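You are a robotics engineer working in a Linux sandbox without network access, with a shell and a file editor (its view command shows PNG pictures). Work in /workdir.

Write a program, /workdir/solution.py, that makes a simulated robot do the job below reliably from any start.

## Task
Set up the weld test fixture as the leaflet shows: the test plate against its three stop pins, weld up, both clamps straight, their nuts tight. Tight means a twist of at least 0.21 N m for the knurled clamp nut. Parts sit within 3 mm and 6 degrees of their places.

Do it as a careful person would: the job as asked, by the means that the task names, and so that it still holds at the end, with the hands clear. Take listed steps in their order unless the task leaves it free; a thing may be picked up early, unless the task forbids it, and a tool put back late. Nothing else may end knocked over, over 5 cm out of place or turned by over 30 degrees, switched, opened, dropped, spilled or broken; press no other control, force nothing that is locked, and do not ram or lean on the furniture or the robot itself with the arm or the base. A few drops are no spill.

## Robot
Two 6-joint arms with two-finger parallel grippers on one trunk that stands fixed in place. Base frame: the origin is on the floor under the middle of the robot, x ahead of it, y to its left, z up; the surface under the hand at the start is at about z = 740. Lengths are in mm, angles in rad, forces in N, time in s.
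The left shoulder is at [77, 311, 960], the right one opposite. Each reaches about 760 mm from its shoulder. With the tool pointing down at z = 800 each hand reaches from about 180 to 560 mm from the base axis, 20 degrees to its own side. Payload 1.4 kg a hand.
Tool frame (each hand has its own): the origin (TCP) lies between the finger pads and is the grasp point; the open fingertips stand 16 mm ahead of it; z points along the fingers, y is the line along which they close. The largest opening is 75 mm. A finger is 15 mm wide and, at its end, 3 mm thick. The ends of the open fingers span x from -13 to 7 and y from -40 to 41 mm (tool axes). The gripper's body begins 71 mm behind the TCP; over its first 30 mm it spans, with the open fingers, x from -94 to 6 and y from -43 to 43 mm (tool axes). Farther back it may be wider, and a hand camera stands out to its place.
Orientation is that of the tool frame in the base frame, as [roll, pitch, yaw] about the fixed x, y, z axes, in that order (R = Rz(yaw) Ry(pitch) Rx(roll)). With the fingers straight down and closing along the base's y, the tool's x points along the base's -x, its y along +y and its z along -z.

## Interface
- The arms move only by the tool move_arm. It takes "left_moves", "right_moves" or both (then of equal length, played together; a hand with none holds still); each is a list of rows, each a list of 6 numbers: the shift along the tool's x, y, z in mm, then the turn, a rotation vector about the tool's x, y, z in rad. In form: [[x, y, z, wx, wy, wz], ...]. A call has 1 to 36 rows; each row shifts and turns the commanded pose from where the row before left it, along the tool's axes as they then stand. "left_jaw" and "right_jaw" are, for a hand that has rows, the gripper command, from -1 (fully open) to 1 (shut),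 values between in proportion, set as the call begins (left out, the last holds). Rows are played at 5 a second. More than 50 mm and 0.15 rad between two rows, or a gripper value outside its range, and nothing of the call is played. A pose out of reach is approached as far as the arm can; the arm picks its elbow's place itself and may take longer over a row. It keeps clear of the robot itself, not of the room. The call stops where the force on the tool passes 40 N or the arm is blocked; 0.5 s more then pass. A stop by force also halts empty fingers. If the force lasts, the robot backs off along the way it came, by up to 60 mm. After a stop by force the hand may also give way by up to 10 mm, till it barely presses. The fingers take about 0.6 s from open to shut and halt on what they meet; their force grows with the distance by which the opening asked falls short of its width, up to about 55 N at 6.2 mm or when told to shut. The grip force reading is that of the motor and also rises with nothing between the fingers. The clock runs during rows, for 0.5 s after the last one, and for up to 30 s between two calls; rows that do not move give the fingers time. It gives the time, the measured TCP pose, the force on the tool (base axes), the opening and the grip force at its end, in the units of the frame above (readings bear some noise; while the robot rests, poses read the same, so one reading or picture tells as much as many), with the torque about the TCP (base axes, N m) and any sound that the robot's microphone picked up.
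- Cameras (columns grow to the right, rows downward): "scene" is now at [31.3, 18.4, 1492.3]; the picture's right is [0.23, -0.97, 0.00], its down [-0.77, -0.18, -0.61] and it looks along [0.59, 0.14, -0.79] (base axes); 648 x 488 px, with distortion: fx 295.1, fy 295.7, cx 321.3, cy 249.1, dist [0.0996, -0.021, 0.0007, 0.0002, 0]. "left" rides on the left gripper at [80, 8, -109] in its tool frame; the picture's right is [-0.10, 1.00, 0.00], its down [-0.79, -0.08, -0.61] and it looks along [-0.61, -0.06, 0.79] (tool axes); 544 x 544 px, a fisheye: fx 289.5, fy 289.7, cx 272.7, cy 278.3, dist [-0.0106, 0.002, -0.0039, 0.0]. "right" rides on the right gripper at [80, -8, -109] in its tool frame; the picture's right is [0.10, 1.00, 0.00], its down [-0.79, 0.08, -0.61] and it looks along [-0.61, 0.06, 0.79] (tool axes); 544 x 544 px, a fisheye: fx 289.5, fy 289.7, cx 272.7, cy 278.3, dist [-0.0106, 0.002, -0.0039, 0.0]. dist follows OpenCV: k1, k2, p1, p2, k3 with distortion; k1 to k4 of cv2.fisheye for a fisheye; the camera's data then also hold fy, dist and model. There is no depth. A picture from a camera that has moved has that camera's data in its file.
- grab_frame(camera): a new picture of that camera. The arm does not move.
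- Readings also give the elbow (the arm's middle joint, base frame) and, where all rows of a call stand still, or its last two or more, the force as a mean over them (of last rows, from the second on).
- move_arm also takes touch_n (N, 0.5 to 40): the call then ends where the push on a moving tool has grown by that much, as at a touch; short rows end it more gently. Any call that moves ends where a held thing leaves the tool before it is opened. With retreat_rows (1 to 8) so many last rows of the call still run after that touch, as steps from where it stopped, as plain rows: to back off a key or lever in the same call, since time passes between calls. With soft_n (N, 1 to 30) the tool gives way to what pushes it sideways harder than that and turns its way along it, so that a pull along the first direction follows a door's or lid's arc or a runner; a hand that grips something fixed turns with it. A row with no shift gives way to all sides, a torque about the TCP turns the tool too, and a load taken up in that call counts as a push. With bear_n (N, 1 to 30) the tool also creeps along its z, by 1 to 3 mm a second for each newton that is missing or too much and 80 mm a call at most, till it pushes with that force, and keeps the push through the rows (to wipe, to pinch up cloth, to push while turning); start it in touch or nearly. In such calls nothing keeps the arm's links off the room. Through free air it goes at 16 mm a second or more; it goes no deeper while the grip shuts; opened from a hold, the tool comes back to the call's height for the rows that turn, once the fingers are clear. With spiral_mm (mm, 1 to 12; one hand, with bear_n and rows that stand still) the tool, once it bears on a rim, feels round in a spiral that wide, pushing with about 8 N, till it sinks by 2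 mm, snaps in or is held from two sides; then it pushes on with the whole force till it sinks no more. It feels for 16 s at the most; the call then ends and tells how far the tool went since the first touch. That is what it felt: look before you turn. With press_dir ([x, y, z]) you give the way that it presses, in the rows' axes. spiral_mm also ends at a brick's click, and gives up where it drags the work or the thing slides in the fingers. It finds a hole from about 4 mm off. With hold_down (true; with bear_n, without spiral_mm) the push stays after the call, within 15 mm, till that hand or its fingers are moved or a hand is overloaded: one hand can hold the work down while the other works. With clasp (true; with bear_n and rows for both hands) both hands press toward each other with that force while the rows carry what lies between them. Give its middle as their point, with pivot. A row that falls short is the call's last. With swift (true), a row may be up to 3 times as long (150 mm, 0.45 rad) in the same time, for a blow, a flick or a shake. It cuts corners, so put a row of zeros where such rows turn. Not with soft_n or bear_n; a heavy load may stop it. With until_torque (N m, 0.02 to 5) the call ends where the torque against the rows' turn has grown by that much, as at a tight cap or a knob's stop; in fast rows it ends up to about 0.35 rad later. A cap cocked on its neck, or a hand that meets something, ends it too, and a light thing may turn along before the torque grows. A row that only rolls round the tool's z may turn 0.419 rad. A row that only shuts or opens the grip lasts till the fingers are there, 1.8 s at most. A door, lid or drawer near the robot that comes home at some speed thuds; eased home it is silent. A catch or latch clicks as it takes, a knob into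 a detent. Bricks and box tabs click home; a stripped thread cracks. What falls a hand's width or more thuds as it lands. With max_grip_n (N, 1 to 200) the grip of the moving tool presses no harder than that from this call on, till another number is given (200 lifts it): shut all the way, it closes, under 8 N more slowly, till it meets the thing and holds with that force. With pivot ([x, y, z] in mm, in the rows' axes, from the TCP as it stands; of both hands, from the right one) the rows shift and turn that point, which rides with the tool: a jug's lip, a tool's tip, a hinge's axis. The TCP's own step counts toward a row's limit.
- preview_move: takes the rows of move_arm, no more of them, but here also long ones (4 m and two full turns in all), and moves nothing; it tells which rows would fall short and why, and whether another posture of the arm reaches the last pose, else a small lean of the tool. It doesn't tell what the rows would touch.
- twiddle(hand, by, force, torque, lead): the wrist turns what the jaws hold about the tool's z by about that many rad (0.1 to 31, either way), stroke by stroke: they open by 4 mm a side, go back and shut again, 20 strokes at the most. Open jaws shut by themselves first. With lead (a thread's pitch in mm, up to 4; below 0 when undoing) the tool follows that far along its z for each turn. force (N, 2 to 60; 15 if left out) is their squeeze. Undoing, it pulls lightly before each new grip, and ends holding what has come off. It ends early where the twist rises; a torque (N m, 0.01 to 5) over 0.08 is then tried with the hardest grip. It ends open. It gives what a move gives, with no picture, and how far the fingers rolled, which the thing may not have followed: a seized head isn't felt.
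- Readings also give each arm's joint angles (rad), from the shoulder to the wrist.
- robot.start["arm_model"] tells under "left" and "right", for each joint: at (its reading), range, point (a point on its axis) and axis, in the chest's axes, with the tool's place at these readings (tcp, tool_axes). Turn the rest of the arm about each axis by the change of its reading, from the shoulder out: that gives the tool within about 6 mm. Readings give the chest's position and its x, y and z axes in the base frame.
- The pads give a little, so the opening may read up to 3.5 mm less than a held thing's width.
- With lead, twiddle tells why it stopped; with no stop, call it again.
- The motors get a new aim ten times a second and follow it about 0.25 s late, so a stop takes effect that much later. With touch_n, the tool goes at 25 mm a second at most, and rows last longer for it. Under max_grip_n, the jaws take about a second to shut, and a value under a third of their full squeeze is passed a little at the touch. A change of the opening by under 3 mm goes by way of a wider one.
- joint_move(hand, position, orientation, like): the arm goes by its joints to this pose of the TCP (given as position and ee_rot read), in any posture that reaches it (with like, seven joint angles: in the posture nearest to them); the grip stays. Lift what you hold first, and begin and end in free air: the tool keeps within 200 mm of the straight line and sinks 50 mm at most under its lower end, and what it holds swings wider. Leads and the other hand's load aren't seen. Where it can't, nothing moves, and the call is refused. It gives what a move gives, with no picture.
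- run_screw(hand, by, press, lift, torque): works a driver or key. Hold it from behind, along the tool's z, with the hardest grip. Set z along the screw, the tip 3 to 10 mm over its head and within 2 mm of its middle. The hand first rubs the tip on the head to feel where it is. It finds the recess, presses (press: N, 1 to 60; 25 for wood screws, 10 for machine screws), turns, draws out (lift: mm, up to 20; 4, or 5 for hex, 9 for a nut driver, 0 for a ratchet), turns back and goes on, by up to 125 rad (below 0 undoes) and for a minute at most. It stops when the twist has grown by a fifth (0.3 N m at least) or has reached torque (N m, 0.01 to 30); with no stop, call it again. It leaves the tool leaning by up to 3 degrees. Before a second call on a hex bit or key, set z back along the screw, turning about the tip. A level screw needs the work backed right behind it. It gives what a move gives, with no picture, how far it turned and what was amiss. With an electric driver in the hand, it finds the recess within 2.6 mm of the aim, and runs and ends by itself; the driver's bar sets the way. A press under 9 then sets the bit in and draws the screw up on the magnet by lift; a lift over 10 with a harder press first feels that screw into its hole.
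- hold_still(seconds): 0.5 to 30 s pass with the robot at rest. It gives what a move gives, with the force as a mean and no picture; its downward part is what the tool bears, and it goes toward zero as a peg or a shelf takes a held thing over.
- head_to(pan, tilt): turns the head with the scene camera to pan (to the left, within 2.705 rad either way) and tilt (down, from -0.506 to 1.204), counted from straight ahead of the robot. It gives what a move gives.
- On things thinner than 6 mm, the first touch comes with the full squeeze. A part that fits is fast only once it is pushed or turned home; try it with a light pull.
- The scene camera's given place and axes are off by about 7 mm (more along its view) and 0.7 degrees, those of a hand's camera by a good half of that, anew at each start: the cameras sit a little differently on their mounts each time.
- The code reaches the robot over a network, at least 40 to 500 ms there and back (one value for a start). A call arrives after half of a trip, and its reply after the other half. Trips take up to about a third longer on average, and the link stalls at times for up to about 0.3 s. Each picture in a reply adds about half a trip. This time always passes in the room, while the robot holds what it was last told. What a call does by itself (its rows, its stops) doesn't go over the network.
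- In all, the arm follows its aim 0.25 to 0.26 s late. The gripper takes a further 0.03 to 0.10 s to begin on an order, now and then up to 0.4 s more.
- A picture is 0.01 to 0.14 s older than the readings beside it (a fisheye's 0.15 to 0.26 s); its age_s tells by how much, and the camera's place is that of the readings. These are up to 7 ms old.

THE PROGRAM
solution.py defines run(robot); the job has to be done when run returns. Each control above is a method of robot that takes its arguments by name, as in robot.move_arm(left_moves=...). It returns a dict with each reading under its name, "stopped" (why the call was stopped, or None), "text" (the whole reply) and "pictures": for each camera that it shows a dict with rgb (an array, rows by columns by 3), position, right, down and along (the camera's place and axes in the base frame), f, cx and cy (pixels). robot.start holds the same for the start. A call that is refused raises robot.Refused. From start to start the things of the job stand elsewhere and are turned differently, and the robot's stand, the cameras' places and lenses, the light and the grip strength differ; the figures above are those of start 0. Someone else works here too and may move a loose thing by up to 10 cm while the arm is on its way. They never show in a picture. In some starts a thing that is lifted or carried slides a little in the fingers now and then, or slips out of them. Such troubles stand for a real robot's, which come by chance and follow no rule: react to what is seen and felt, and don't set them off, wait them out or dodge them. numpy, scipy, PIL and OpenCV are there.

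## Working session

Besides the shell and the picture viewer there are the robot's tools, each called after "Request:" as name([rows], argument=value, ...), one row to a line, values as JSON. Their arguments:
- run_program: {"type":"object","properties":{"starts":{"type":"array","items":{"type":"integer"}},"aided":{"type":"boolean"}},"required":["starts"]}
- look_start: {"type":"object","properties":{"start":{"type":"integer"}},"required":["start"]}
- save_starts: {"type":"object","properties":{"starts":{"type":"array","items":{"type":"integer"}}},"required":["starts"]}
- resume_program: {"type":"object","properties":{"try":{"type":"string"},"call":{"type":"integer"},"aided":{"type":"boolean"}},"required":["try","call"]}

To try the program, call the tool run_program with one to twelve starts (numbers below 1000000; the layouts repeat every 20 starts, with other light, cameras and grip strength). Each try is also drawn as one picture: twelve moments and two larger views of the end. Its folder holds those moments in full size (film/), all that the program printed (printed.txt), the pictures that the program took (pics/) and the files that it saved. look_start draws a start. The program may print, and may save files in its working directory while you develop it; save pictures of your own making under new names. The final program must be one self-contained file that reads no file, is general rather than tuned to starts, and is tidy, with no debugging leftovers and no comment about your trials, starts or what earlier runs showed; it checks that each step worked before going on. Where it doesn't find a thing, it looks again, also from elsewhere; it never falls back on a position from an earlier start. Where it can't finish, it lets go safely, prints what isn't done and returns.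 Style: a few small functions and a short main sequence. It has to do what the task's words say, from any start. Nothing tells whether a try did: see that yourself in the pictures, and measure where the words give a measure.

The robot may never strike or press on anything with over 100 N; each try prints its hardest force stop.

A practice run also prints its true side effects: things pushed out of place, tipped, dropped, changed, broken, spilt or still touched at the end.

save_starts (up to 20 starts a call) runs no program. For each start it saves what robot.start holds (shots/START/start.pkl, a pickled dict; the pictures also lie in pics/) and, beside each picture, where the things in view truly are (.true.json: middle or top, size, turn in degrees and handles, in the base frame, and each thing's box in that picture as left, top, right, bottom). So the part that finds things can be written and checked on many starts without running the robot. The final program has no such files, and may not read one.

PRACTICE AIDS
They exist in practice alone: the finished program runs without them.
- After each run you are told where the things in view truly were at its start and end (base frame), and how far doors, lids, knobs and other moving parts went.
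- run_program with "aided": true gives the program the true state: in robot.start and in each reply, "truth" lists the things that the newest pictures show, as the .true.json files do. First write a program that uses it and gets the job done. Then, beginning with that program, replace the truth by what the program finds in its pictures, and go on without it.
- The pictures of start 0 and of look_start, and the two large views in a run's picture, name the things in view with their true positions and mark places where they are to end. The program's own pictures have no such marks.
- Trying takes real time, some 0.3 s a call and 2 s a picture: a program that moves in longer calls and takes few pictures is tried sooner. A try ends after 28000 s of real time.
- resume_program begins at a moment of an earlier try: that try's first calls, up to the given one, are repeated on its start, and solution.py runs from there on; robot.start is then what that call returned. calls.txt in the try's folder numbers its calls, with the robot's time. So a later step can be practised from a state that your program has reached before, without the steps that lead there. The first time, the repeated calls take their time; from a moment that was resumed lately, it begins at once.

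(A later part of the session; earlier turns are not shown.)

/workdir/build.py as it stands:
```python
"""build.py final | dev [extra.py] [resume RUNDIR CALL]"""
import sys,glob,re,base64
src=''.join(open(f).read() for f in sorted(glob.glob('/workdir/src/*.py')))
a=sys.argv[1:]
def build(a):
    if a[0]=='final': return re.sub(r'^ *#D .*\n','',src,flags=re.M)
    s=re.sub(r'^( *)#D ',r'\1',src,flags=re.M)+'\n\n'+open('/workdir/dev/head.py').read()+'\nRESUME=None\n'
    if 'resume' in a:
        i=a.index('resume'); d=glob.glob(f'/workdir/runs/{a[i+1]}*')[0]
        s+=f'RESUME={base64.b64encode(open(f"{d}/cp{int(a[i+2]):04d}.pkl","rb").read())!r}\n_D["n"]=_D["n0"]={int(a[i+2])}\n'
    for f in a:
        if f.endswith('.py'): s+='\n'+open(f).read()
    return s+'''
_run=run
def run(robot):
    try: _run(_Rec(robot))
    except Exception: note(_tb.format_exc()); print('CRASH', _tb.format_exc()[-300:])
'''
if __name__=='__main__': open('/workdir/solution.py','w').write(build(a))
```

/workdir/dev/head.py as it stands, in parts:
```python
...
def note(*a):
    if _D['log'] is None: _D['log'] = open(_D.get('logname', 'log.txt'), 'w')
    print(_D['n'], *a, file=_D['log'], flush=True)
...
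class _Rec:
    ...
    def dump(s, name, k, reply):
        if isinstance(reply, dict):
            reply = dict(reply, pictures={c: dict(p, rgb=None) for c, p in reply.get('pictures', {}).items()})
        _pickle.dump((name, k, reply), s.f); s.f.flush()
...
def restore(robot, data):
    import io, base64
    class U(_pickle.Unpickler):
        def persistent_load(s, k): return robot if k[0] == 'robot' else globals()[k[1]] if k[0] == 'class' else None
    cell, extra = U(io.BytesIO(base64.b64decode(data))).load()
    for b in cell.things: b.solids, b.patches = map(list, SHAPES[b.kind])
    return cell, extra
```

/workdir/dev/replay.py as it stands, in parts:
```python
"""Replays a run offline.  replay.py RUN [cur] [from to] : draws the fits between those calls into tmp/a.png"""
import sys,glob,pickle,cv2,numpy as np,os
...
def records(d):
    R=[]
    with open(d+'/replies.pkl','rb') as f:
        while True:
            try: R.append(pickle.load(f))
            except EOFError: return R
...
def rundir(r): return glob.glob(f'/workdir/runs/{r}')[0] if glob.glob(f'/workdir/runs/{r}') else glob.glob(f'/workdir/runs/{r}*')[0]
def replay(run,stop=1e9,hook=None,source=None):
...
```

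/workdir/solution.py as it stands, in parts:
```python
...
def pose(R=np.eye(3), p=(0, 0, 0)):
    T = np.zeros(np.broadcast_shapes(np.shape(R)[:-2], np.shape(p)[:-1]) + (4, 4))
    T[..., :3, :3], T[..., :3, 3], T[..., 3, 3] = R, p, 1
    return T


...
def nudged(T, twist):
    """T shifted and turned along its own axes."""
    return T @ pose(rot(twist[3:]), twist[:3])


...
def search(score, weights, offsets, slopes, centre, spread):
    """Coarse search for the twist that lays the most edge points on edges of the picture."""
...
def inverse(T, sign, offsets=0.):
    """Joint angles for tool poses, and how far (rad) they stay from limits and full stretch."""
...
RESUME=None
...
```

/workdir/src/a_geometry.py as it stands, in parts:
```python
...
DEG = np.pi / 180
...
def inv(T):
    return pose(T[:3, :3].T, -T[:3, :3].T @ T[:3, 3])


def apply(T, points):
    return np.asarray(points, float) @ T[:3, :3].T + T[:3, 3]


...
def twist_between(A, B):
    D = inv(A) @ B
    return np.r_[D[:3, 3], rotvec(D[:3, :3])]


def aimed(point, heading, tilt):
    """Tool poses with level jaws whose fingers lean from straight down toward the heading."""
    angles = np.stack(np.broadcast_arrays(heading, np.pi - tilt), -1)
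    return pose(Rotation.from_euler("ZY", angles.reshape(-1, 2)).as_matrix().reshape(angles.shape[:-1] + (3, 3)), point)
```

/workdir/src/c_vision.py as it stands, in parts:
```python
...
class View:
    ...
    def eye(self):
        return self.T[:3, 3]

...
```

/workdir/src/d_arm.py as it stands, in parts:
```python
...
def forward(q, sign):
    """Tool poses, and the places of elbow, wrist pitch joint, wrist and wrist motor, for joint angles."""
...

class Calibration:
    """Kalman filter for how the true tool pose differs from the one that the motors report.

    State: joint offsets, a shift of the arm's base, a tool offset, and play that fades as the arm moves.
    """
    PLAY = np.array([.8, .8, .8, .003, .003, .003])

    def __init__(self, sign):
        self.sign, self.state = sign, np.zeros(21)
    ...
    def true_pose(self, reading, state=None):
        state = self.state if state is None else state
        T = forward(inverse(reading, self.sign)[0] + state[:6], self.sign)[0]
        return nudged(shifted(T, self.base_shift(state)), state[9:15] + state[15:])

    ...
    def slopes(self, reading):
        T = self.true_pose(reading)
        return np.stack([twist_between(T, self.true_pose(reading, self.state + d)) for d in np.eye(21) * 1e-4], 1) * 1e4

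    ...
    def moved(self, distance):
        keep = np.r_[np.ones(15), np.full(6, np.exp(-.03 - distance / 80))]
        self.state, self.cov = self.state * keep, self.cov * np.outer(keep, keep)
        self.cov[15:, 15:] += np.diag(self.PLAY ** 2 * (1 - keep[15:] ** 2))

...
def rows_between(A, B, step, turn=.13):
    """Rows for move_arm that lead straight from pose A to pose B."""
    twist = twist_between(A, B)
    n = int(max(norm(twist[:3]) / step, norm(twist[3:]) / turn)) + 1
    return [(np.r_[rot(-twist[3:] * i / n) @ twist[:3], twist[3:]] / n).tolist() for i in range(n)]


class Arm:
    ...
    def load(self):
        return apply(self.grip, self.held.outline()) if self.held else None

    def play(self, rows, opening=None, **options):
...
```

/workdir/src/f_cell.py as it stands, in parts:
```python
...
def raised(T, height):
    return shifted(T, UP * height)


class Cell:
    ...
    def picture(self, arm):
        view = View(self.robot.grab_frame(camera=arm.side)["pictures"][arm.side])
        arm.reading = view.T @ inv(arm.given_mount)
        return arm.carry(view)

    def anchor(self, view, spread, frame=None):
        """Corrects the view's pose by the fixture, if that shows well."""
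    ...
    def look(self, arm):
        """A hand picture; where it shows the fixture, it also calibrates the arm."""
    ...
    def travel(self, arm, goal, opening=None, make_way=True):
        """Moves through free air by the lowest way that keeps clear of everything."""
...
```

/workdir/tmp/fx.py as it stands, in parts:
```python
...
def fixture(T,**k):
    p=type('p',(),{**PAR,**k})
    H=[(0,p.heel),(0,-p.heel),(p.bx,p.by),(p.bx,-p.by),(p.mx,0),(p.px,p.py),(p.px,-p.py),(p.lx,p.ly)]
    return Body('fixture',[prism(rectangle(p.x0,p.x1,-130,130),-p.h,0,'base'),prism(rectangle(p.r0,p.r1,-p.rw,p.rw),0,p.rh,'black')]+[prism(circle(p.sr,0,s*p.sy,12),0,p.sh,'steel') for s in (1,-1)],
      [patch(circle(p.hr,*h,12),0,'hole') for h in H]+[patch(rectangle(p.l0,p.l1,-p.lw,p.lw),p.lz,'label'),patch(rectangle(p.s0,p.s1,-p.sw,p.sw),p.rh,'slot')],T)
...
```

View /workdir/runs/006_start0/film.png

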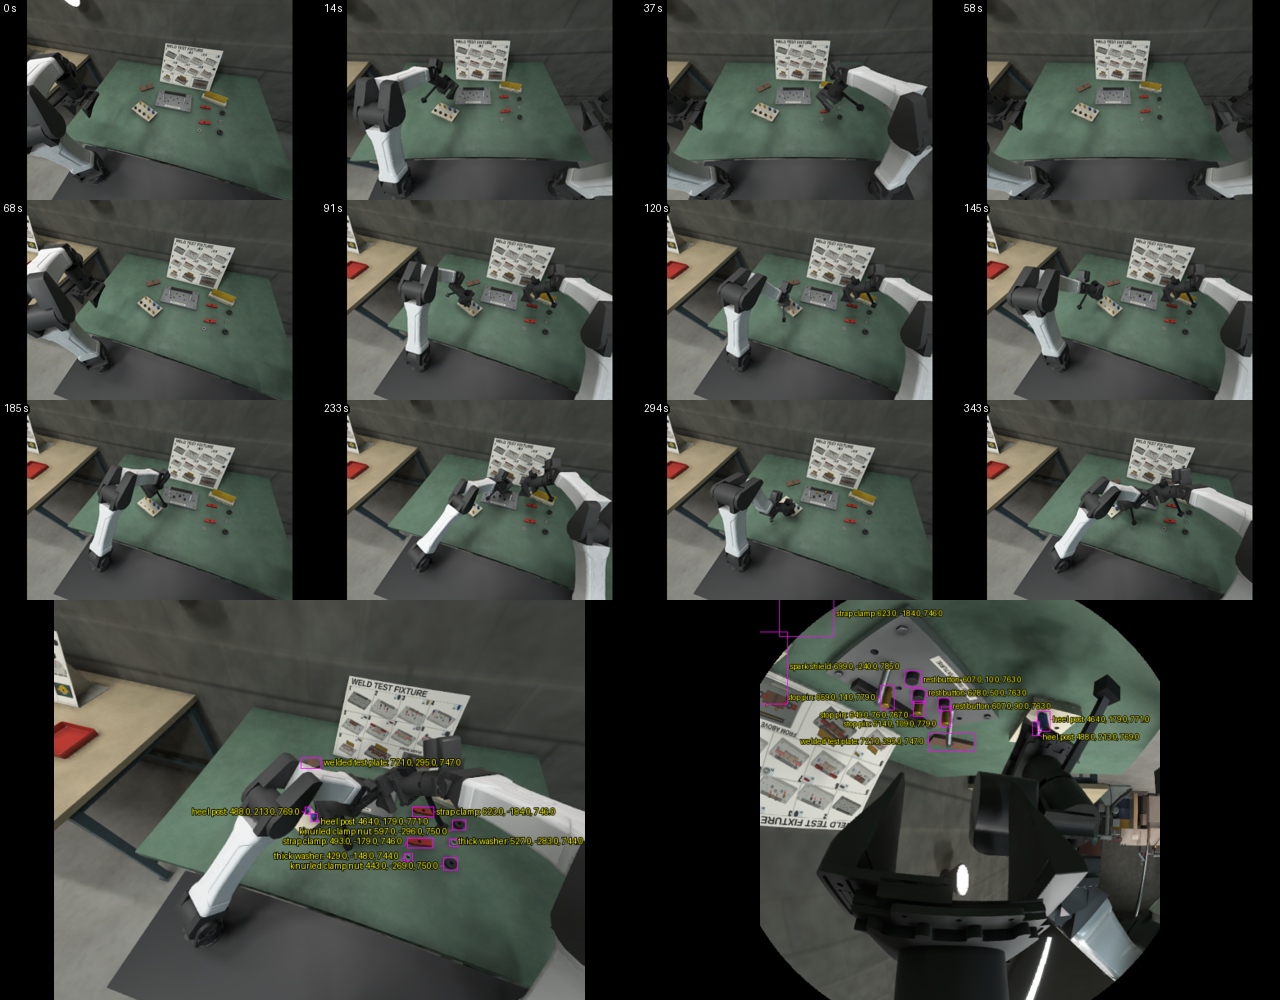

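```bash
cd /workdir && cat > tmp/track.py <<'E'
import sys; sys.path.insert(0,'dev')
from replay import *
for f in sorted(glob.glob('src/[a-d]_*.py')): exec(open(f).read())
np.set_printoptions(suppress=True,precision=1,linewidth=200)
import re
def track(run,side):
    d=rundir(run); R=records(d); sign=1 if side=='left' else -1
    m=re.search(r'_D\["n0"\]=(\d+)',open(d+'/solution.py').read()); n0=int(m[1]) if m else 0
    rd=lambda r: pose(Rotation.from_euler('xyz',r[side+'_ee_rot']).as_matrix(),r[side+'_position'])
    C=rd(R[0][2]); out=[]
    for i,(n,k,r) in enumerate(R,n0):
        if side+'_moves' in k and not isinstance(r,str):
            C0=C
            for row in k[side+'_moves']: C=nudged(C,np.array(row))
            T=rd(r); out.append(dict(i=i,n=len(k[side+'_moves']),C0=C0,C=C,T=T,dq=inverse(C,sign)[0]-inverse(C0,sign)[0],e=inverse(T,sign)[0]-inverse(C,sign)[0],F=np.array(r[side+'_ft_force']),M=np.array(r[side+'_ft_torque']),q=inverse(T,sign)[0]))
            if r['stopped']: C=T
    return out
if __name__=='__main__':
    for o in track(sys.argv[1],sys.argv[4] if len(sys.argv)>4 else 'left'):
        if int(sys.argv[2])<=o['i']<=int(sys.argv[3]):
            f=lambda v,p='%5.0f': ''.join(p%x for x in v)
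            print('%3d %2d'%(o['i'],o['n']),'dq',f(o['dq']*1e3),' e',f(o['e']*1e3,'%4.0f'),' xyz',f(o['T'][:3,3]-o['C'][:3,3],'%5.1f'),' F',f(o['F'],'%4.0f'))
E
python3 tmp/track.py 006_start0 0 122; python3 - <<'E'
import sys; sys.path.insert(0,'/workdir/dev')
from replay import *
R=records(rundir('006_start0')); print(R[157][2]['text'][:700])
E
```

```text
  3  6 dq   202  458 -234   27   89  212  e   -0   3  -4  -3  -3  -1  xyz   1.5  0.2 -0.8  F   -4  -2  -0
  5  5 dq   208  -80  120  -26  -51  202  e   -1   4  -3   3   2  -3  xyz  -0.1  0.8 -0.3  F    3   1   0
  7 10 dq   303 -130   36 -305 -148 -480  e   -2  -1   2   2   2  -1  xyz  -0.8  1.1 -0.2  F   -2   1  -1
  9  9 dq    22  226 -116 -442 -211   70  e   -0  -0  -3   7   4  -6  xyz  -0.3  1.1  0.4  F   -4   1  -0
 11  7 dq   324 -120  220 -258  468  817  e    0  -1   4   2  -3  -2  xyz  -1.7  0.3 -1.1  F    3  -2   0
 13 11 dq  -494  233 -298  135 -903-1107  e   -1  -4   4  -2   3  -4  xyz   0.1  0.9  0.9  F   -6  -0   0
 15 12 dq   388 -463  575   61  678  716  e   -2   1  -3   3  -6  -5  xyz   0.2 -0.3  0.3  F    2  -1  -0
 17 10 dq  -502  310 -488  427 -182-1024  e   -0  -6   6  -6   3  -2  xyz   0.2  0.6  0.9  F    2   0   0
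 19 19 dq  -488 -403  164  343  239  548  e   -1   0   1  -2  -5  -5  xyz   0.4 -0.2 -0.5  F    3   3   1
 45 18 dq   590  446   24 -451 -672 -992  e   -0  -3   5  -3   2   2  xyz  -0.7  0.4  0.0  F   -3   0  -0
 47  3 dq     8   99   59 -161   -4   10  e    0  -2  -0   4   6  -4  xyz  -0.2  0.8  0.4  F   -6  -1   1
 49  2 dq     0   32   15  -45   -2   -1  e    1  -0  -3   3   8   1  xyz   0.4  0.7  0.2  F   -5   0   2
 50  1 dq    -0    6    4  -10   -1   -1  e   -0  -3  -1   2   3   0  xyz   0.2  0.6  0.8  F   -2  -1   2
 52  3 dq     0    0    0    0    0    0  e   -1  -4   1   0   3   2  xyz   0.1  0.8  0.9  F    1   0   0
 53  5 dq    -1  -38  -12   49    0    3  e    1   0  -2   3   3  -3  xyz   0.2  0.2  0.1  F    5   1  -3
 54  1 dq     0  -50  -31   83   -0   -2  e    1  -2   4  -4   3   2  xyz  -0.6  0.1 -0.5  F   -2   0  -2
 56 16 dq   435  549 -917 -234  294 1087  e    1  -5   7   2  -1  -2  xyz  -1.7 -0.1  0.3  F    9  -3  -1
 59  2 dq     8   55  -65   16   22   -2  e   -0  -6  13  -9   2  -1  xyz  -0.2  0.6 -0.1  F   -8   3  -1
 60  2 dq     0    3   -7    6    1   -1  e    1  -6  15  -8   0   0  xyz  -1.3 -0.1 -0.8  F  -13   6   1
 61  2 dq    -0    1   -3    2    0   -1  e    0  -7  14  -7  -2  -1  xyz  -0.9  0.0  0.3  F   -5   3   1
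 64  2 dq     9    8  -23   22   19   -4  e   -0 -11  24 -15  -1   2  xyz  -0.9  0.5 -0.0  F    1  -1  -0
 67  4 dq     2   20   -6   -9    4   -2  e   -1  -9  13  -6   1   5  xyz  -0.5  0.5  1.4  F    8  -3  -0
 68  4 dq    -0   15   10  -24    0   -0  e    0  -8   2   7   2   4  xyz  -0.6  0.4  3.4  F   -3   2   2
 69  3 dq     0    0    0    0    0    0  e   -0  -5   0   1  -1  -2  xyz   0.6 -0.3  3.0  F    8  -3   2
 70  5 dq    -0  -34  -82  113   -1   -1  e    0   1   8  -6   1   1  xyz  -0.5  0.1 -2.6  F    2  -0  -3
 73 18 dq  -283 -908 1452 -546  670 1013  e    0   1  -1   5  -2  -7  xyz  -0.9 -0.0 -0.4  F    2   0  -1
 75  4 dq    -1  136   54 -178    1    7  e   -1  -5  -0   9  -1  -1  xyz  -1.0  0.5  1.0  F    1  -0   2
 77  2 dq    -0   45   15  -60   -0   -1  e    1  -4  -7  15  -0   1  xyz   0.1 -0.4  1.9  F   -0   0   1
 78  1 dq    -0   -0    3   -4   -1   -1  e    1  -3   2   1   2   1  xyz  -0.7  0.0  0.4  F   -4   1   2
 79  1 dq    -0    9    1  -10   -1   -1  e    2  -2   0   2   2   0  xyz  -0.2 -0.4  0.7  F   -1  -0   3
 81  3 dq     0    0    0    0    0    0  e    1  -3   0   3   2  -0  xyz  -0.2 -0.2  0.9  F   -2   0   3
 82  5 dq     1  -50  -12   60    1    0  e    1  -0  -1   7   3   1  xyz  -1.0  0.3 -0.2  F   -3   1  -2
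 83  1 dq     0  -68  -27   99    3    1  e   -1  -2   7  -5  -2  -2  xyz  -1.4  0.4 -0.8  F    1  -1  -4
 84 20 dq   299  768-1324  499 -125 -197  e    2  -7   9   3   7   3  xyz  -1.7  0.5  0.9  F   -3   1  -0
 87  2 dq    -1   44  -36    3    1    2  e    1  -6  11  -2   2   2  xyz  -1.7  0.2 -0.5  F  -12   6   0
 88  2 dq    -0    1   -2    1   -0   -1  e    1  -8  15  -5   3   2  xyz  -1.6  0.3 -0.1  F   -5   2  -1
 91  2 dq    -3   16  -36   31   -9    4  e    3 -17  33 -20   7  -2  xyz  -1.6 -0.1  1.0  F   -7   3   0
 94  4 dq    -2   53  -74   41   -7    2  e    1 -12  25 -16  -0  -3  xyz  -1.0 -0.1 -0.0  F  -12   5   0
 95  4 dq     0   14   13  -26   -0   -1  e    1 -14  18  -6   2  -2  xyz  -0.8  0.2  2.8  F  -14   5   5
 96  3 dq     0    0    0    0    0    0  e    2 -13  13  -3   3  -1  xyz  -0.8 -0.7  3.6  F    2  -1   1
 97  5 dq     1  -35  -81  113   -0   -1  e    2 -14  25 -17   3  -1  xyz  -0.2 -0.3  1.2  F   -9   4   0
100 18 dq  -597 -922 1594 -794 -599 -741  e   -1   5  -6   9  -0   3  xyz  -0.4  0.3 -1.3  F    1  -0   1
102  4 dq     6  152   39 -193    5   -1  e   -5  -1  -1   7  -8  -3  xyz  -0.7  0.8  0.3  F    0  -1   1
104  2 dq    -1   36   20  -53   -1   -5  e   -0  -2   4  -5   1   1  xyz  -0.4  0.2  0.3  F   -1   0   4
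105  1 dq    -0   10    1  -11   -1    1  e    1  -2   3  -1   2   2  xyz  -0.6 -0.3  0.2  F   -4  -0   3
107  3 dq     0    0    0    0    0    0  e   -2  -0   3  -1  -3  -5  xyz  -0.9  0.5 -0.4  F   -2  -1  -0
108  4 dq    -2  -52   -8   62   -3   -6  e   -2   3   2  -2   1  -2  xyz  -0.9  0.7 -1.7  F    2   1  -2
109  1 dq    -1  -73  -21   98    1   -2  e   -3   4   2  -3  -2  -0  xyz  -0.9  0.6 -2.0  F    0   1  -3
111 19 dq   665  774-1422  978 1126 1522  e    0  -9  19  -6  -9  -2  xyz  -2.4 -0.2 -1.0  F  -10   7  -0
114  2 dq     4   -4   60  -66    7   12  e   -1  -4   6   5  -9  -6  xyz  -2.2  0.5 -0.9  F    3  -2   0
115  2 dq     0   -1    1   -3    2    0  e   -1  -5  14  -8  -8  -5  xyz  -1.4  0.0 -1.6  F   10  -7  -3
118  2 dq     8    7  -13   14   15    6  e   -1  -8  16  -9  -5  -1  xyz  -1.2  0.3 -0.5  F    2  -0  -0
121  4 dq    -2   24  -14   -3   -9   -1  e   -1 -11  15  -7   4  -1  xyz  -0.2  1.4  2.4  F  -10   6   3
time: 233.0
left_position: [651.5, 19.8, 796.8]
left_ee_rot: [3.044, 0.881, 2.337]
left_ft_force: [0.7, -0.4, 11.3]
left_mean force: [0.77, -0.52, 9.98]
left_ft_torque: [0.02, 0.05, 0.13]
left_grip_width: 12.5
left_grasp_force: 54.7
left_joint angles: [0.407, 1.154, 0.0, 0.991, 0.131, 1.361, -0.255]
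left_elbow: [300.1, 197.1, 1067.0]
right_position: [604.4, -86.7, 899.2]
right_ee_rot: [3.073, 0.759, -1.979]
right_ft_force: [0.4, -0.5, 0.1]
right_mean force: [0.92, 0.12, 0.31]
right_ft_torque: [-0.09, 0.07, -0.01]
right_grip_width: 74.9
right_grasp_force: 0.0
right_joint angles: [0.25, 1.105, 0.0, 0.559, 1.009, 0.946, -0.785]
right_elbow: [308.0, -237.1, 1079.1]
left joints allow a turn about
```

```bash
cd /workdir && cat > tmp/looks.py <<'E'
import sys; sys.path.insert(0,'dev')
from replay import *
for run in sys.argv[1:]:
    L=[]
    def hook(g):
        old=g['Calibration'].observe
        def observe(s,reading,seen,info,*a): L.append((g['_D']['n'],s.sign,reading.copy(),seen.copy(),info.copy())); old(s,reading,seen,info,*a)
        g['Calibration'].observe=observe
    try: replay(run,hook=hook)
    except Exception as e: print(e)
    pickle.dump(L,open(f'tmp/looks_{run}.pkl','wb')); print(run,len(L))
E
export OMP_NUM_THREADS=1 OPENBLAS_NUM_THREADS=1; (python3 tmp/looks.py 006_start0 006_start9 & python3 tmp/looks.py 006_start2; wait)
cat > tmp/play.py <<'E'
import sys; sys.path.insert(0,'tmp')
from track import *
def data(run,side):
    sign=1 if side=='left' else -1
    L=[l for l in pickle.load(open(f'tmp/looks_{run}.pkl','rb')) if l[1]==sign]; R=records(rundir(run))
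    rd=lambda r: pose(Rotation.from_euler('xyz',r[side+'_ee_rot']).as_matrix(),r[side+'_position'])
    traj=[(0,inverse(rd(R[0][2]),sign)[0])]; C=rd(R[0][2]); W={}
    for i,(n,k,r) in enumerate(R):
        if side+'_moves' in k and not isinstance(r,str):
            qs=[]; q0=inverse(C,sign)[0]
            for row in k[side+'_moves']: C=nudged(C,np.array(row)); qs.append(inverse(C,sign)[0])
            q=inverse(rd(r),sign)[0]; e0=traj[-1][1]-q0; e1=q-qs[-1]
            traj+=[(i,a+e0+(e1-e0)*(j+1)/len(qs)) for j,a in enumerate(qs)]
            if r['stopped'] or 'bear_n' in k: C=rd(r)
        if not isinstance(r,str) and side+'_ft_force' in r: w=np.r_[r[side+'_ft_force'],np.array(r[side+'_ft_torque'])*1000]
        W[i]=w
    c=Calibration(sign)
    for l in L: c.moved(100); c.observe(*l[2:])
    c.state[15:]=0; D=[]
    for n,_,rdg,seen,info in L:
        H=c.slopes(rdg)[:,:15]; N=np.linalg.inv(info+np.diag([1e-3]*3+[10]*3))+np.diag([.3]*3+[.001]*3)**2; S=np.linalg.cholesky(np.linalg.inv(N)).T
        Rm=rdg[:3,:3]; tau=H[:,:6].T@np.r_[Rm.T@W[n][:3],Rm.T@W[n][3:]]/1000
        q=inverse(rdg,sign)[0]
        def pe(q):
            T,(el,kn,wr,mo)=forward(q,sign); return .5*el[2]*1.2+.5*(el[2]+kn[2])*.9+.4*kn[2]+.4*wr[2]+.8*apply(T,(-44,0,-95))[2]
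        gr=np.array([(pe(q+d*1e-4)-pe(q))*1e4 for d in np.eye(6)])*9.81e-3
        D.append(dict(n=n,H=H,S=S,r=twist_between(c.true_pose(rdg),seen),tau=tau,q=q,gr=gr,R=Rm))
    return D,traj
def backlash(traj,b):
    x=traj[0][1].copy(); out={}
    for i,q in traj: x=np.clip(x,q-b,q+b); out[i]=(x-q)/b
    return out
def solve(D,feat):
    A=np.vstack([d['S']@np.hstack([d['H']]+[d['H'][:,:6]*f(d) for f in feat]) for d in D]); y=np.concatenate([d['S']@d['r'] for d in D]); w=np.ones(len(y))
    P=np.diag(np.r_[[.02]*6,10,10,10,2,2,2,[.006]*3,[.02]*6*len(feat)]**-2.)
    for _ in range(4): x=np.linalg.solve(A.T@(A*w[:,None])+P,A.T@(w*y)); r=y-A@x; w=1/(1+r*r/9)
    res=np.array([d['R']@np.linalg.solve(d['S'],e)[:3] for d,e in zip(D,r.reshape(-1,6))])
    return x[15:].reshape(-1,6)*1e3,np.mean(np.minimum(r*r,25)),np.median(np.abs(res),0)*1.48
if __name__=='__main__':
  for run in sys.argv[1:]:
    D,traj=data(run,'left'); print(run,len(D))
    def bl(b):
        o=backlash(traj,b); return lambda d: o[max(i for i in o if i<=d['n'])]
    G=lambda d:d['gr']
    for name,feat in (('none',[]),('grav',[G]),('q',[lambda d:d['q']]),('g+tau',[G,lambda d:d['tau']]),*((f'g+bl{b}',[G,bl(b*1e-3)]) for b in (1,2,4,10))):
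        x,c,m=solve(D,feat); print('  %-7s chi %.2f'%(name,c),m.round(2).tolist(),*x)
E
python3 tmp/play.py 006_start0 006_start2 006_start9
```

```text
no free way for the left arm
006_start2 84
the post is not where it was
006_start0 74
the post was not gripped
006_start9 69
006_start0 45
  none    chi 5.87 [0.49, 1.3, 0.57]
  grav    chi 4.30 [0.56, 1.27, 0.56] [  0.   -0.9  -3.3  -8.7 -21.3   0. ]
  q       chi 4.65 [0.48, 1.18, 0.61] [ 5.8  6.7 -4.5 -5.4 -7.   1.1]
  g+tau   chi 4.23 [0.69, 1.29, 0.57] [  0.   -1.   -2.4  -9.6 -19.9   0. ] [ 0.9  0.5  1.9  3.1 -0.6  3.1]
  g+bl1   chi 3.95 [0.62, 1.27, 0.53] [  0.   -0.9  -2.8  -8.8 -20.3   0. ] [ 1.9  0.9 -0.1 -0.2  0.2  0.1]
  g+bl2   chi 3.78 [0.66, 1.3, 0.56] [  0.   -1.   -2.7  -8.4 -19.4   0. ] [ 2.2  0.9 -0.3 -0.3 -0.8  0.2]
  g+bl4   chi 3.83 [0.63, 1.33, 0.51] [  0.   -1.2  -2.6  -8.3 -19.9   0. ] [ 1.7  1.2 -0.5 -0.3 -1.4  0.4]
  g+bl10  chi 3.92 [0.61, 1.3, 0.57] [  0.   -1.2  -2.6  -9.2 -22.9   0. ] [ 1.   1.  -0.9 -0.6 -1.7  0. ]
006_start2 49
  none    chi 3.58 [0.6, 0.77, 0.49]
  grav    chi 2.62 [0.61, 0.85, 0.4] [-0.  -0.6 -3.5 -4.7 -7.1 -0. ]
  q       chi 2.74 [0.58, 0.78, 0.41] [ 7.1 -1.5 -7.6 -4.3 -0.9  0.3]
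  g+tau   chi 2.34 [0.51, 0.7, 0.4] [ 0.  -0.6 -3.5 -5.4 -6.9 -0. ] [ 1.2 -0.5  5.1  2.   0.3  1.7]
  g+bl1   chi 2.43 [0.6, 0.8, 0.46] [-0.  -0.6 -3.2 -4.4 -5.6 -0. ] [ 1.1  0.8  0.  -0.3 -0.5  0.8]
  g+bl2   chi 2.47 [0.52, 0.84, 0.45] [-0.  -0.7 -3.1 -4.8 -6.3 -0. ] [ 0.7  0.8 -0.2 -0.5 -0.7  0.8]
  g+bl4   chi 2.48 [0.54, 0.86, 0.42] [-0.  -0.7 -3.  -4.8 -6.6 -0. ] [ 0.3  0.7 -0.3 -0.6 -1.2  0.7]
  g+bl10  chi 2.44 [0.53, 0.84, 0.45] [-0.  -0.7 -2.9 -4.6 -7.1 -0. ] [-0.2  0.6 -0.2 -0.5 -1.6  0.8]
006_start9 45
  none    chi 5.05 [0.82, 0.98, 0.57]
  grav    chi 3.93 [0.63, 1.04, 0.64] [ -0.   -1.   -0.6  -8.9 -19.2   0. ]
  q       chi 4.14 [0.75, 1.04, 0.64] [ 1.8  7.4 -2.6 -5.8 -5.5 -1.4]
  g+tau   chi 3.71 [0.64, 1.12, 0.68] [ -0.   -1.1  -0.2  -8.6 -18.4   0. ] [ 0.6  2.6 -2.6  2.5 -3.5  2.5]
  g+bl1   chi 3.38 [0.55, 1.01, 0.53] [ -0.   -1.1  -1.5  -8.6 -19.4  -0. ] [ 2.   1.  -0.8 -0.6  0.4  0.8]
  g+bl2   chi 3.29 [0.59, 1.01, 0.53] [ -0.   -1.1  -1.2  -8.6 -20.2  -0. ] [ 2.5  1.  -0.8 -0.6  0.3  0.9]
  g+bl4   chi 3.43 [0.63, 1.11, 0.55] [ -0.   -1.1  -1.   -8.6 -20.4  -0. ] [ 2.3  0.7 -0.9 -0.6  0.1  0.9]
  g+bl10  chi 3.66 [0.52, 1.07, 0.5] [ -0.   -1.1  -0.7  -8.7 -20.6   0. ] [ 1.8  0.7 -0.6 -0.8 -0.2  0.5]
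```

```bash
cd /workdir && cat > tmp/play2.py <<'E'
from play import *
import matplotlib; matplotlib.use('Agg'); import matplotlib.pyplot as plt
fig,ax=plt.subplots(3,4,figsize=(16,10))
for k,run in enumerate(sys.argv[1:]):
    D,traj=data(run,'left'); TR=track(run,'left')
    for d in D:
        N=np.linalg.inv(d['S'].T@d['S']); d['S0']=d['S']; N=N+np.outer(d['H'][:,0],d['H'][:,0])*.003**2; d['S']=np.linalg.cholesky(np.linalg.inv(N)).T
    Hs=[np.hstack([d['H'],d['H'][:,:6]*d['gr']]) for d in D]
    A=np.vstack([d['S']@h for d,h in zip(D,Hs)]); y=np.concatenate([d['S']@d['r'] for d in D]); w=np.ones(len(y)); P=np.diag(np.r_[[.02]*6,10,10,10,2,2,2,[.006]*3,[.02]*6]**-2.)
    for _ in range(4): x=np.linalg.solve(A.T@(A*w[:,None])+P,A.T@(w*y)); r=y-A@x; w=1/(1+r*r/9)
    print(run,np.mean(np.minimum(r*r,25)),x[15:]*1e3); rows=[]
    for d,h in zip(D,Hs):
        J=d['S0']@d['H'][:,:6]; e=np.linalg.solve(J.T@J+np.eye(6)/.004**2,J.T@d['S0']@(d['r']-h@x))*1e3
        o=[t for t in TR if t['i']<=d['n']]; big=next(t['dq'][0] for t in o[::-1] if abs(t['dq'][0])>.003)
        rows.append((e[0],d['tau'][0],(o[-1]['q'][0]-o[-2]['q'][0])*1e3,o[-1]['e'][0]*1e3,big*1e3))
        if k==0 and d['n']<160: print(d['n'],'res',e,'tau',d['tau'],'dq1 %.0f %.0f e %.1f'%(o[-2]['dq'][0]*1e3,o[-1]['dq'][0]*1e3,o[-1]['e'][0]*1e3))
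    rows=np.array(rows)
    for j,t in enumerate(('tau1','last dq1','e1','last big')): ax[k,j].plot(rows[:,j+1].clip(-12,12),rows[:,0],'o'); ax[k,j].set_title(t); ax[k,j].grid()
plt.tight_layout(); plt.savefig('tmp/a.png',dpi=70)
E
rm -f tmp/a.png; python3 tmp/play2.py 006_start0 006_start2 006_start9
```

```text
Traceback (most recent call last):
  File "/workdir/tmp/play2.py", line 2, in <module>
    import matplotlib; matplotlib.use('Agg'); import matplotlib.pyplot as plt
    ^^^^^^^^^^^^^^^^^
ModuleNotFoundError: No module named 'matplotlib'
```

```bash
cd /workdir && sed -i '/matplotlib/d;/^fig/d;/^plt/d' tmp/play2.py && sed -i 's/^    for j,t in enumerate((.tau1.*/    print("corr",np.corrcoef(np.c_[rows[:,:2],np.sign(rows[:,2]),rows[:,3],np.sign(rows[:,4])].T)[0].round(2).tolist(),np.sort(rows[:,0]))/' tmp/play2.py && python3 tmp/play2.py 006_start0 006_start2 006_start9
```

```text
006_start0 3.072742225589369 [  0.   -1.   -2.7  -8.1 -15.2   0. ]
8 res [-3.8  2.1  0.8 -0.1  0.6  1.2] tau [-0.  -0.2 -0.1 -0.1  0.   0. ] dq1 208 303 e -1.7
10 res [-2.9 -0.9 -0.9 -0.2  1.5 -0.3] tau [-0.   0.   0.  -0.   0.   0.1] dq1 303 22 e -0.4
12 res [ 3.3 -2.2  2.6  3.1  2.7  1.3] tau [-0.3  0.  -0.1  0.   0.1 -0.1] dq1 22 324 e 0.4
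14 res [ 1.4 -2.6 -0.2 -2.1 -1.5  2.8] tau [-0.  -0.1 -0.1 -0.2 -0.1  0.2] dq1 324 -494 e -0.9
16 res [-1.7 -0.9  3.   2.9  4.   1.6] tau [-0.2 -0.1 -0.1 -0.   0.1 -0.1] dq1 -494 388 e -1.7
18 res [-0.1 -1.9  1.6  0.7 -5.1  2.8] tau [ 0.2 -0.  -0.  -0.  -0.  -0. ] dq1 388 -502 e -0.4
46 res [-6.4 -2.   1.9  3.7 -3.4 -5.6] tau [-0.1  0.2  0.2 -0.   0.2  0.2] dq1 -488 590 e -0.4
48 res [-6.4 -4.5 -0.9  5.5 -2.5 -1.5] tau [-0.2  0.6  0.6 -0.   0.1  0.2] dq1 590 8 e 0.2
58 res [ 5.5  0.5 -0.5  0.1  5.4  1.8] tau [-1.3 -0.4  0.4  0.4  0.6 -0.4] dq1 0 435 e 1.2
63 res [-3.4  2.6  0.2  0.1  2.2 -1.7] tau [ 0.6  0.3 -0.2 -0.2 -0.3  0.3] dq1 0 -0 e 0.1
66 res [-3.5  3.3 -0.1 -0.1  2.8 -1.3] tau [-0.2 -0.1  0.1  0.1  0.1 -0.1] dq1 -0 9 e -0.5
72 res [-3.1  8.2 -4.  -0.7  3.5 -0.7] tau [-0.3  0.4  0.3  0.3  0.2 -0.1] dq1 0 -0 e 0.4
74 res [-0.9 -0.5  3.  -0.6 -4.7 -0.2] tau [ 0.1 -0.1 -0.   0.2 -0.1 -0. ] dq1 -0 -283 e 0.3
76 res [ 0.6  1.5  1.1 -0.3 -4.3  0.2] tau [ 0.   0.  -0.1 -0.   0.1  0. ] dq1 -283 -1 e -1.2
86 res [ 2.6 -0.1 -0.6 -0.6  0.6 -0.2] tau [ 0.3  0.3 -0.1 -0.  -0.1 -0. ] dq1 0 299 e 2.1
90 res [ 3.4 -0.5 -0.3 -0.2  0.2 -0.4] tau [ 0.6  0.6 -0.1 -0.1 -0.2  0. ] dq1 -1 -0 e 1.2
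93 res [ 3.1 -0.9 -0.1 -0.3  0.1 -0.6] tau [ 0.6  0.5 -0.3 -0.2 -0.2  0. ] dq1 -0 -3 e 3.4
99 res [-0.4  1.1 -2.8 -2.1 -0.5 -2. ] tau [ 0.9  0.5 -0.6 -0.2 -0.3  0. ] dq1 0 1 e 1.5
101 res [-0.2 -1.   3.5 -1.5 -4.1  0. ] tau [ 0.1  0.  -0.   0.  -0.   0. ] dq1 1 -597 e -1.1
103 res [-1.8 -0.5  0.  -1.  -1.8  3.2] tau [ 0.1  0.   0.1  0.  -0.1 -0. ] dq1 -597 6 e -5.0
113 res [ 0.3  0.6 -0.2 -0.2  0.6 -0.2] tau [ 0.5  1.  -0.1 -0.1 -0.4 -0.3] dq1 -1 665 e 0.1
117 res [-5.3  0.8  1.2 -2.1 -1.8 -2.7] tau [-0.5 -0.7  0.1  0.3 -0.1  0.3] dq1 4 0 e -0.8
120 res [-6.4  0.5  1.4 -2.6 -1.3 -2.7] tau [-0.2 -0.1  0.1  0.1 -0.   0.1] dq1 0 8 e -0.5
123 res [-2.5 -3.2  0.9 -0.9  0.7 -2.2] tau [ 0.5  0.7 -0.2 -0.3  0.  -0.3] dq1 8 -2 e -0.8
129 res [-0.   2.9 -0.6 -1.2 -0.8 -0.3] tau [-0.1 -0.2  0.   0.  -0.   0.1] dq1 0 0 e -0.2
131 res [-0.2 -0.5 -1.  -0.9 -1.9 -0.1] tau [-0.   0.   0.   0.   0.1 -0.1] dq1 0 -231 e -2.1
133 res [ 1.1 -1.8 -2.   0.2 -2.8 -0.3] tau [ 0.  -0.1 -0.1  0.   0.1  0. ] dq1 -231 -3 e -1.2
144 res [-4.1  2.8 -2.  -1.6  0.6 -2.9] tau [ 0.6  0.3 -0.2 -0.2 -0.2  0.2] dq1 2 112 e -1.1
147 res [ 6.4  1.6 -1.3 -0.4  4.4  0.8] tau [ 1.   0.6 -0.5 -0.4 -0.4  0.3] dq1 112 -5 e -1.5
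153 res [-1.5  5.2 -1.1 -1.2  2.7 -2.4] tau [-0.9 -0.3  0.5  0.4  0.4 -0.3] dq1 0 0 e -1.9
156 res [-4.9  2.6 -3.3 -0.4 -0.4 -3.3] tau [ 1.5  0.9 -1.  -0.7 -0.7  0.5] dq1 0 3 e -2.2
corr [1.0, 0.08, -0.43, -0.08, -0.37] [-8.6 -6.4 -6.4 -6.4 -5.3 -4.9 -4.5 -4.1 -3.8 -3.5 -3.4 -3.1 -2.9 -2.5 -2.4 -1.8 -1.7 -1.5 -1.1 -0.9 -0.9 -0.8 -0.4 -0.2 -0.2 -0.1 -0.   0.3  0.5  0.6  0.9  1.1  1.3  1.4  1.6  1.9  2.6  3.1  3.3
  3.4  4.6  5.5  6.4  6.5  6.9]
006_start2 1.5825621773585647 [-0.  -0.7 -2.3 -3.8 -0.6 -0. ]
corr [1.0, 0.32, -0.1, 0.31, -0.04] [-3.8 -3.8 -3.6 -3.3 -3.  -2.8 -2.6 -2.4 -2.3 -2.  -1.8 -1.8 -1.7 -1.6 -1.5 -1.4 -1.4 -1.4 -1.4 -1.3 -1.2 -1.  -0.9 -0.8 -0.3 -0.  -0.   0.   0.1  0.2  0.3  0.4  0.4  1.1  1.2  1.6  2.   2.2  2.6
  2.8  3.1  3.6  3.7  4.1  4.1  4.1  4.5  4.7  5. ]
006_start9 2.6914465787655266 [ -0.   -0.9  -1.   -9.1 -17.5   0. ]
corr [1.0, 0.1, -0.3, -0.11, -0.31] [-8.5 -8.  -5.2 -4.9 -4.7 -4.4 -3.4 -3.  -2.8 -2.1 -1.9 -1.9 -1.8 -1.8 -1.6 -1.6 -1.5 -1.2 -0.9 -0.5 -0.2 -0.1 -0.  -0.   0.3  0.3  0.5  0.5  1.1  1.1  1.5  2.3  2.3  2.3  2.6  2.8  2.9  3.1  3.3
  3.5  3.7  4.4  4.7  5.   5.6]
```

```bash
cd /workdir && cat > tmp/exp_play.py <<'E'
def run(robot):
    cell, _ = restore(robot, RESUME); arm = cell.left
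    T0 = aimed(apply(cell.fixture.T, (0, 0, 95)), -40 * DEG, 42 * DEG)
    cell.travel(arm, T0); cell.look(arm)
    q = inverse(arm.command, 1)[0]; ref = {}
    def see(tag):
        v = cell.picture(arm); f = cell.anchor(v, np.array([4, 4, 4, .01, .01, .01])); T = v.T @ inv(arm.mount)
        qt, qr = inverse(T, 1)[0], inverse(arm.reading, 1)[0]
        if not ref: ref.update(qt=qt, qr=qr, q=q.copy(), T=T)
        note('%-9s' % tag, 'cmd', ((q - ref['q']) * 1e3)[[0, 4, 5]], 'motor', ((qr - ref['qr']) * 1e3)[[0, 4, 5]], 'link-motor', (qt - qr - ref['qt'] + ref['qr']) * 1e3, 'xyz', T[:3, 3] - ref['T'][:3, 3])
    def go(*steps, rest=0):
        rows = []
        for j, d, n in steps:
            for _ in range(n):
                if j == 'z': q[:] = inverse(raised(arm.command, d / n), 1)[0]
                else: q[j] += d * 1e-3 / n
                C = forward(q, 1)[0]; rows += rows_between(arm.command, C, 49); arm.command = C
        arm.play(rows + [[0.] * 6] * rest)
    see('ref')
    for d in [3] * 6 + [-3] * 8: go((0, d, 1)); see('q1 step')
    for d in (25, -25, 25, -25): go((0, d, 10)); see('slow')
    robot.hold_still(seconds=2); see('waited')
    for d in (5, 5, 5, -5): go((0, d, 5)); see('slow small')
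    for _ in range(4): go(('z', 15, 2), ('z', -15, 5)); see('updown')
    for d in (8, 8, 8, -8, -8, -8): go((4, d, 2)); see('q6')
    for d in (12, 12, -12, -12): go((5, d, 2)); see('q7')
    for _ in range(4): go((0, -30, 2), (0, 20, 3), (0, 10, 5)); see('reapproach')
    for _ in range(2):
        go((0, -150, 3), (0, 150, 4)); see('fast'); robot.hold_still(seconds=2); see('waited')
E
python3 build.py dev tmp/exp_play.py resume 006_start0 44
```

```text
(no output)
```

Request:
resume_program(try="006_start0", call=44)

```text
start 0: the program ran to its end; ended at 167 s after 93 calls; force stops 0; side effects: none; picture: runs/007_start0/film.png
truly, at the start (base frame, mm): rest button middle [488.0, 308.0, 763.0], turned -116.0 degrees; rest button middle [469.0, 270.0, 763.0], turned -116.0 degrees; rest button middle [451.0, 232.0, 763.0], turned -116.0 degrees; stop pin middle [432.0, 194.0, 767.0], turned -116.0 degrees; stop pin middle [533.0, 286.0, 767.0], turned -116.0 degrees; stop pin middle [514.0, 248.0, 767.0], turned -116.0 degrees; heel post middle [496.0, 210.0, 769.0], turned -116.0 degrees; heel post middle [477.0, 173.0, 769.0], turned -116.0 degrees; welded test plate middle [721.0, 295.0, 747.0], turned -53.0 degrees; strap clamp middle [493.0, -179.0, 746.0], turned -79.0 degrees; thick washer middle [429.0, -148.0, 744.0], turned -66.0 degrees; strap clamp middle [623.0, -184.0, 746.0], turned -88.0 degrees; thick washer middle [527.0, -283.0, 744.0], turned -57.0 degrees; spark shield middle [699.0, -240.0, 785.0], turned -106.0 degrees; knurled clamp nut middle [443.0, -269.0, 750.0], turned -21.0 degrees; knurled clamp nut middle [597.0, -296.0, 750.0], turned 3.0 degrees
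truly, at the end (base frame, mm): rest button middle [488.0, 308.0, 763.0], turned -116.0 degrees; rest button middle [469.0, 270.0, 763.0], turned -116.0 degrees; rest button middle [451.0, 232.0, 763.0], turned -116.0 degrees; stop pin middle [432.0, 194.0, 767.0], turned -116.0 degrees; stop pin middle [533.0, 286.0, 767.0], turned -116.0 degrees; stop pin middle [514.0, 248.0, 767.0], turned -116.0 degrees; heel post middle [496.0, 210.0, 769.0], turned -116.0 degrees; heel post middle [477.0, 173.0, 769.0], turned -116.0 degrees; welded test plate middle [721.0, 295.0, 747.0], turned -53.0 degrees; strap clamp middle [493.0, -179.0, 746.0], turned -79.0 degrees; thick washer middle [429.0, -148.0, 744.0], turned -66.0 degrees; strap clamp middle [623.0, -184.0, 746.0], turned -88.0 degrees; thick washer middle [527.0, -283.0, 744.0], turned -57.0 degrees; spark shield middle [699.0, -240.0, 785.0], turned -106.0 degrees; knurled clamp nut middle [443.0, -269.0, 750.0], turned -21.0 degrees; knurled clamp nut middle [597.0, -296.0, 750.0], turned 3.0 degrees
```

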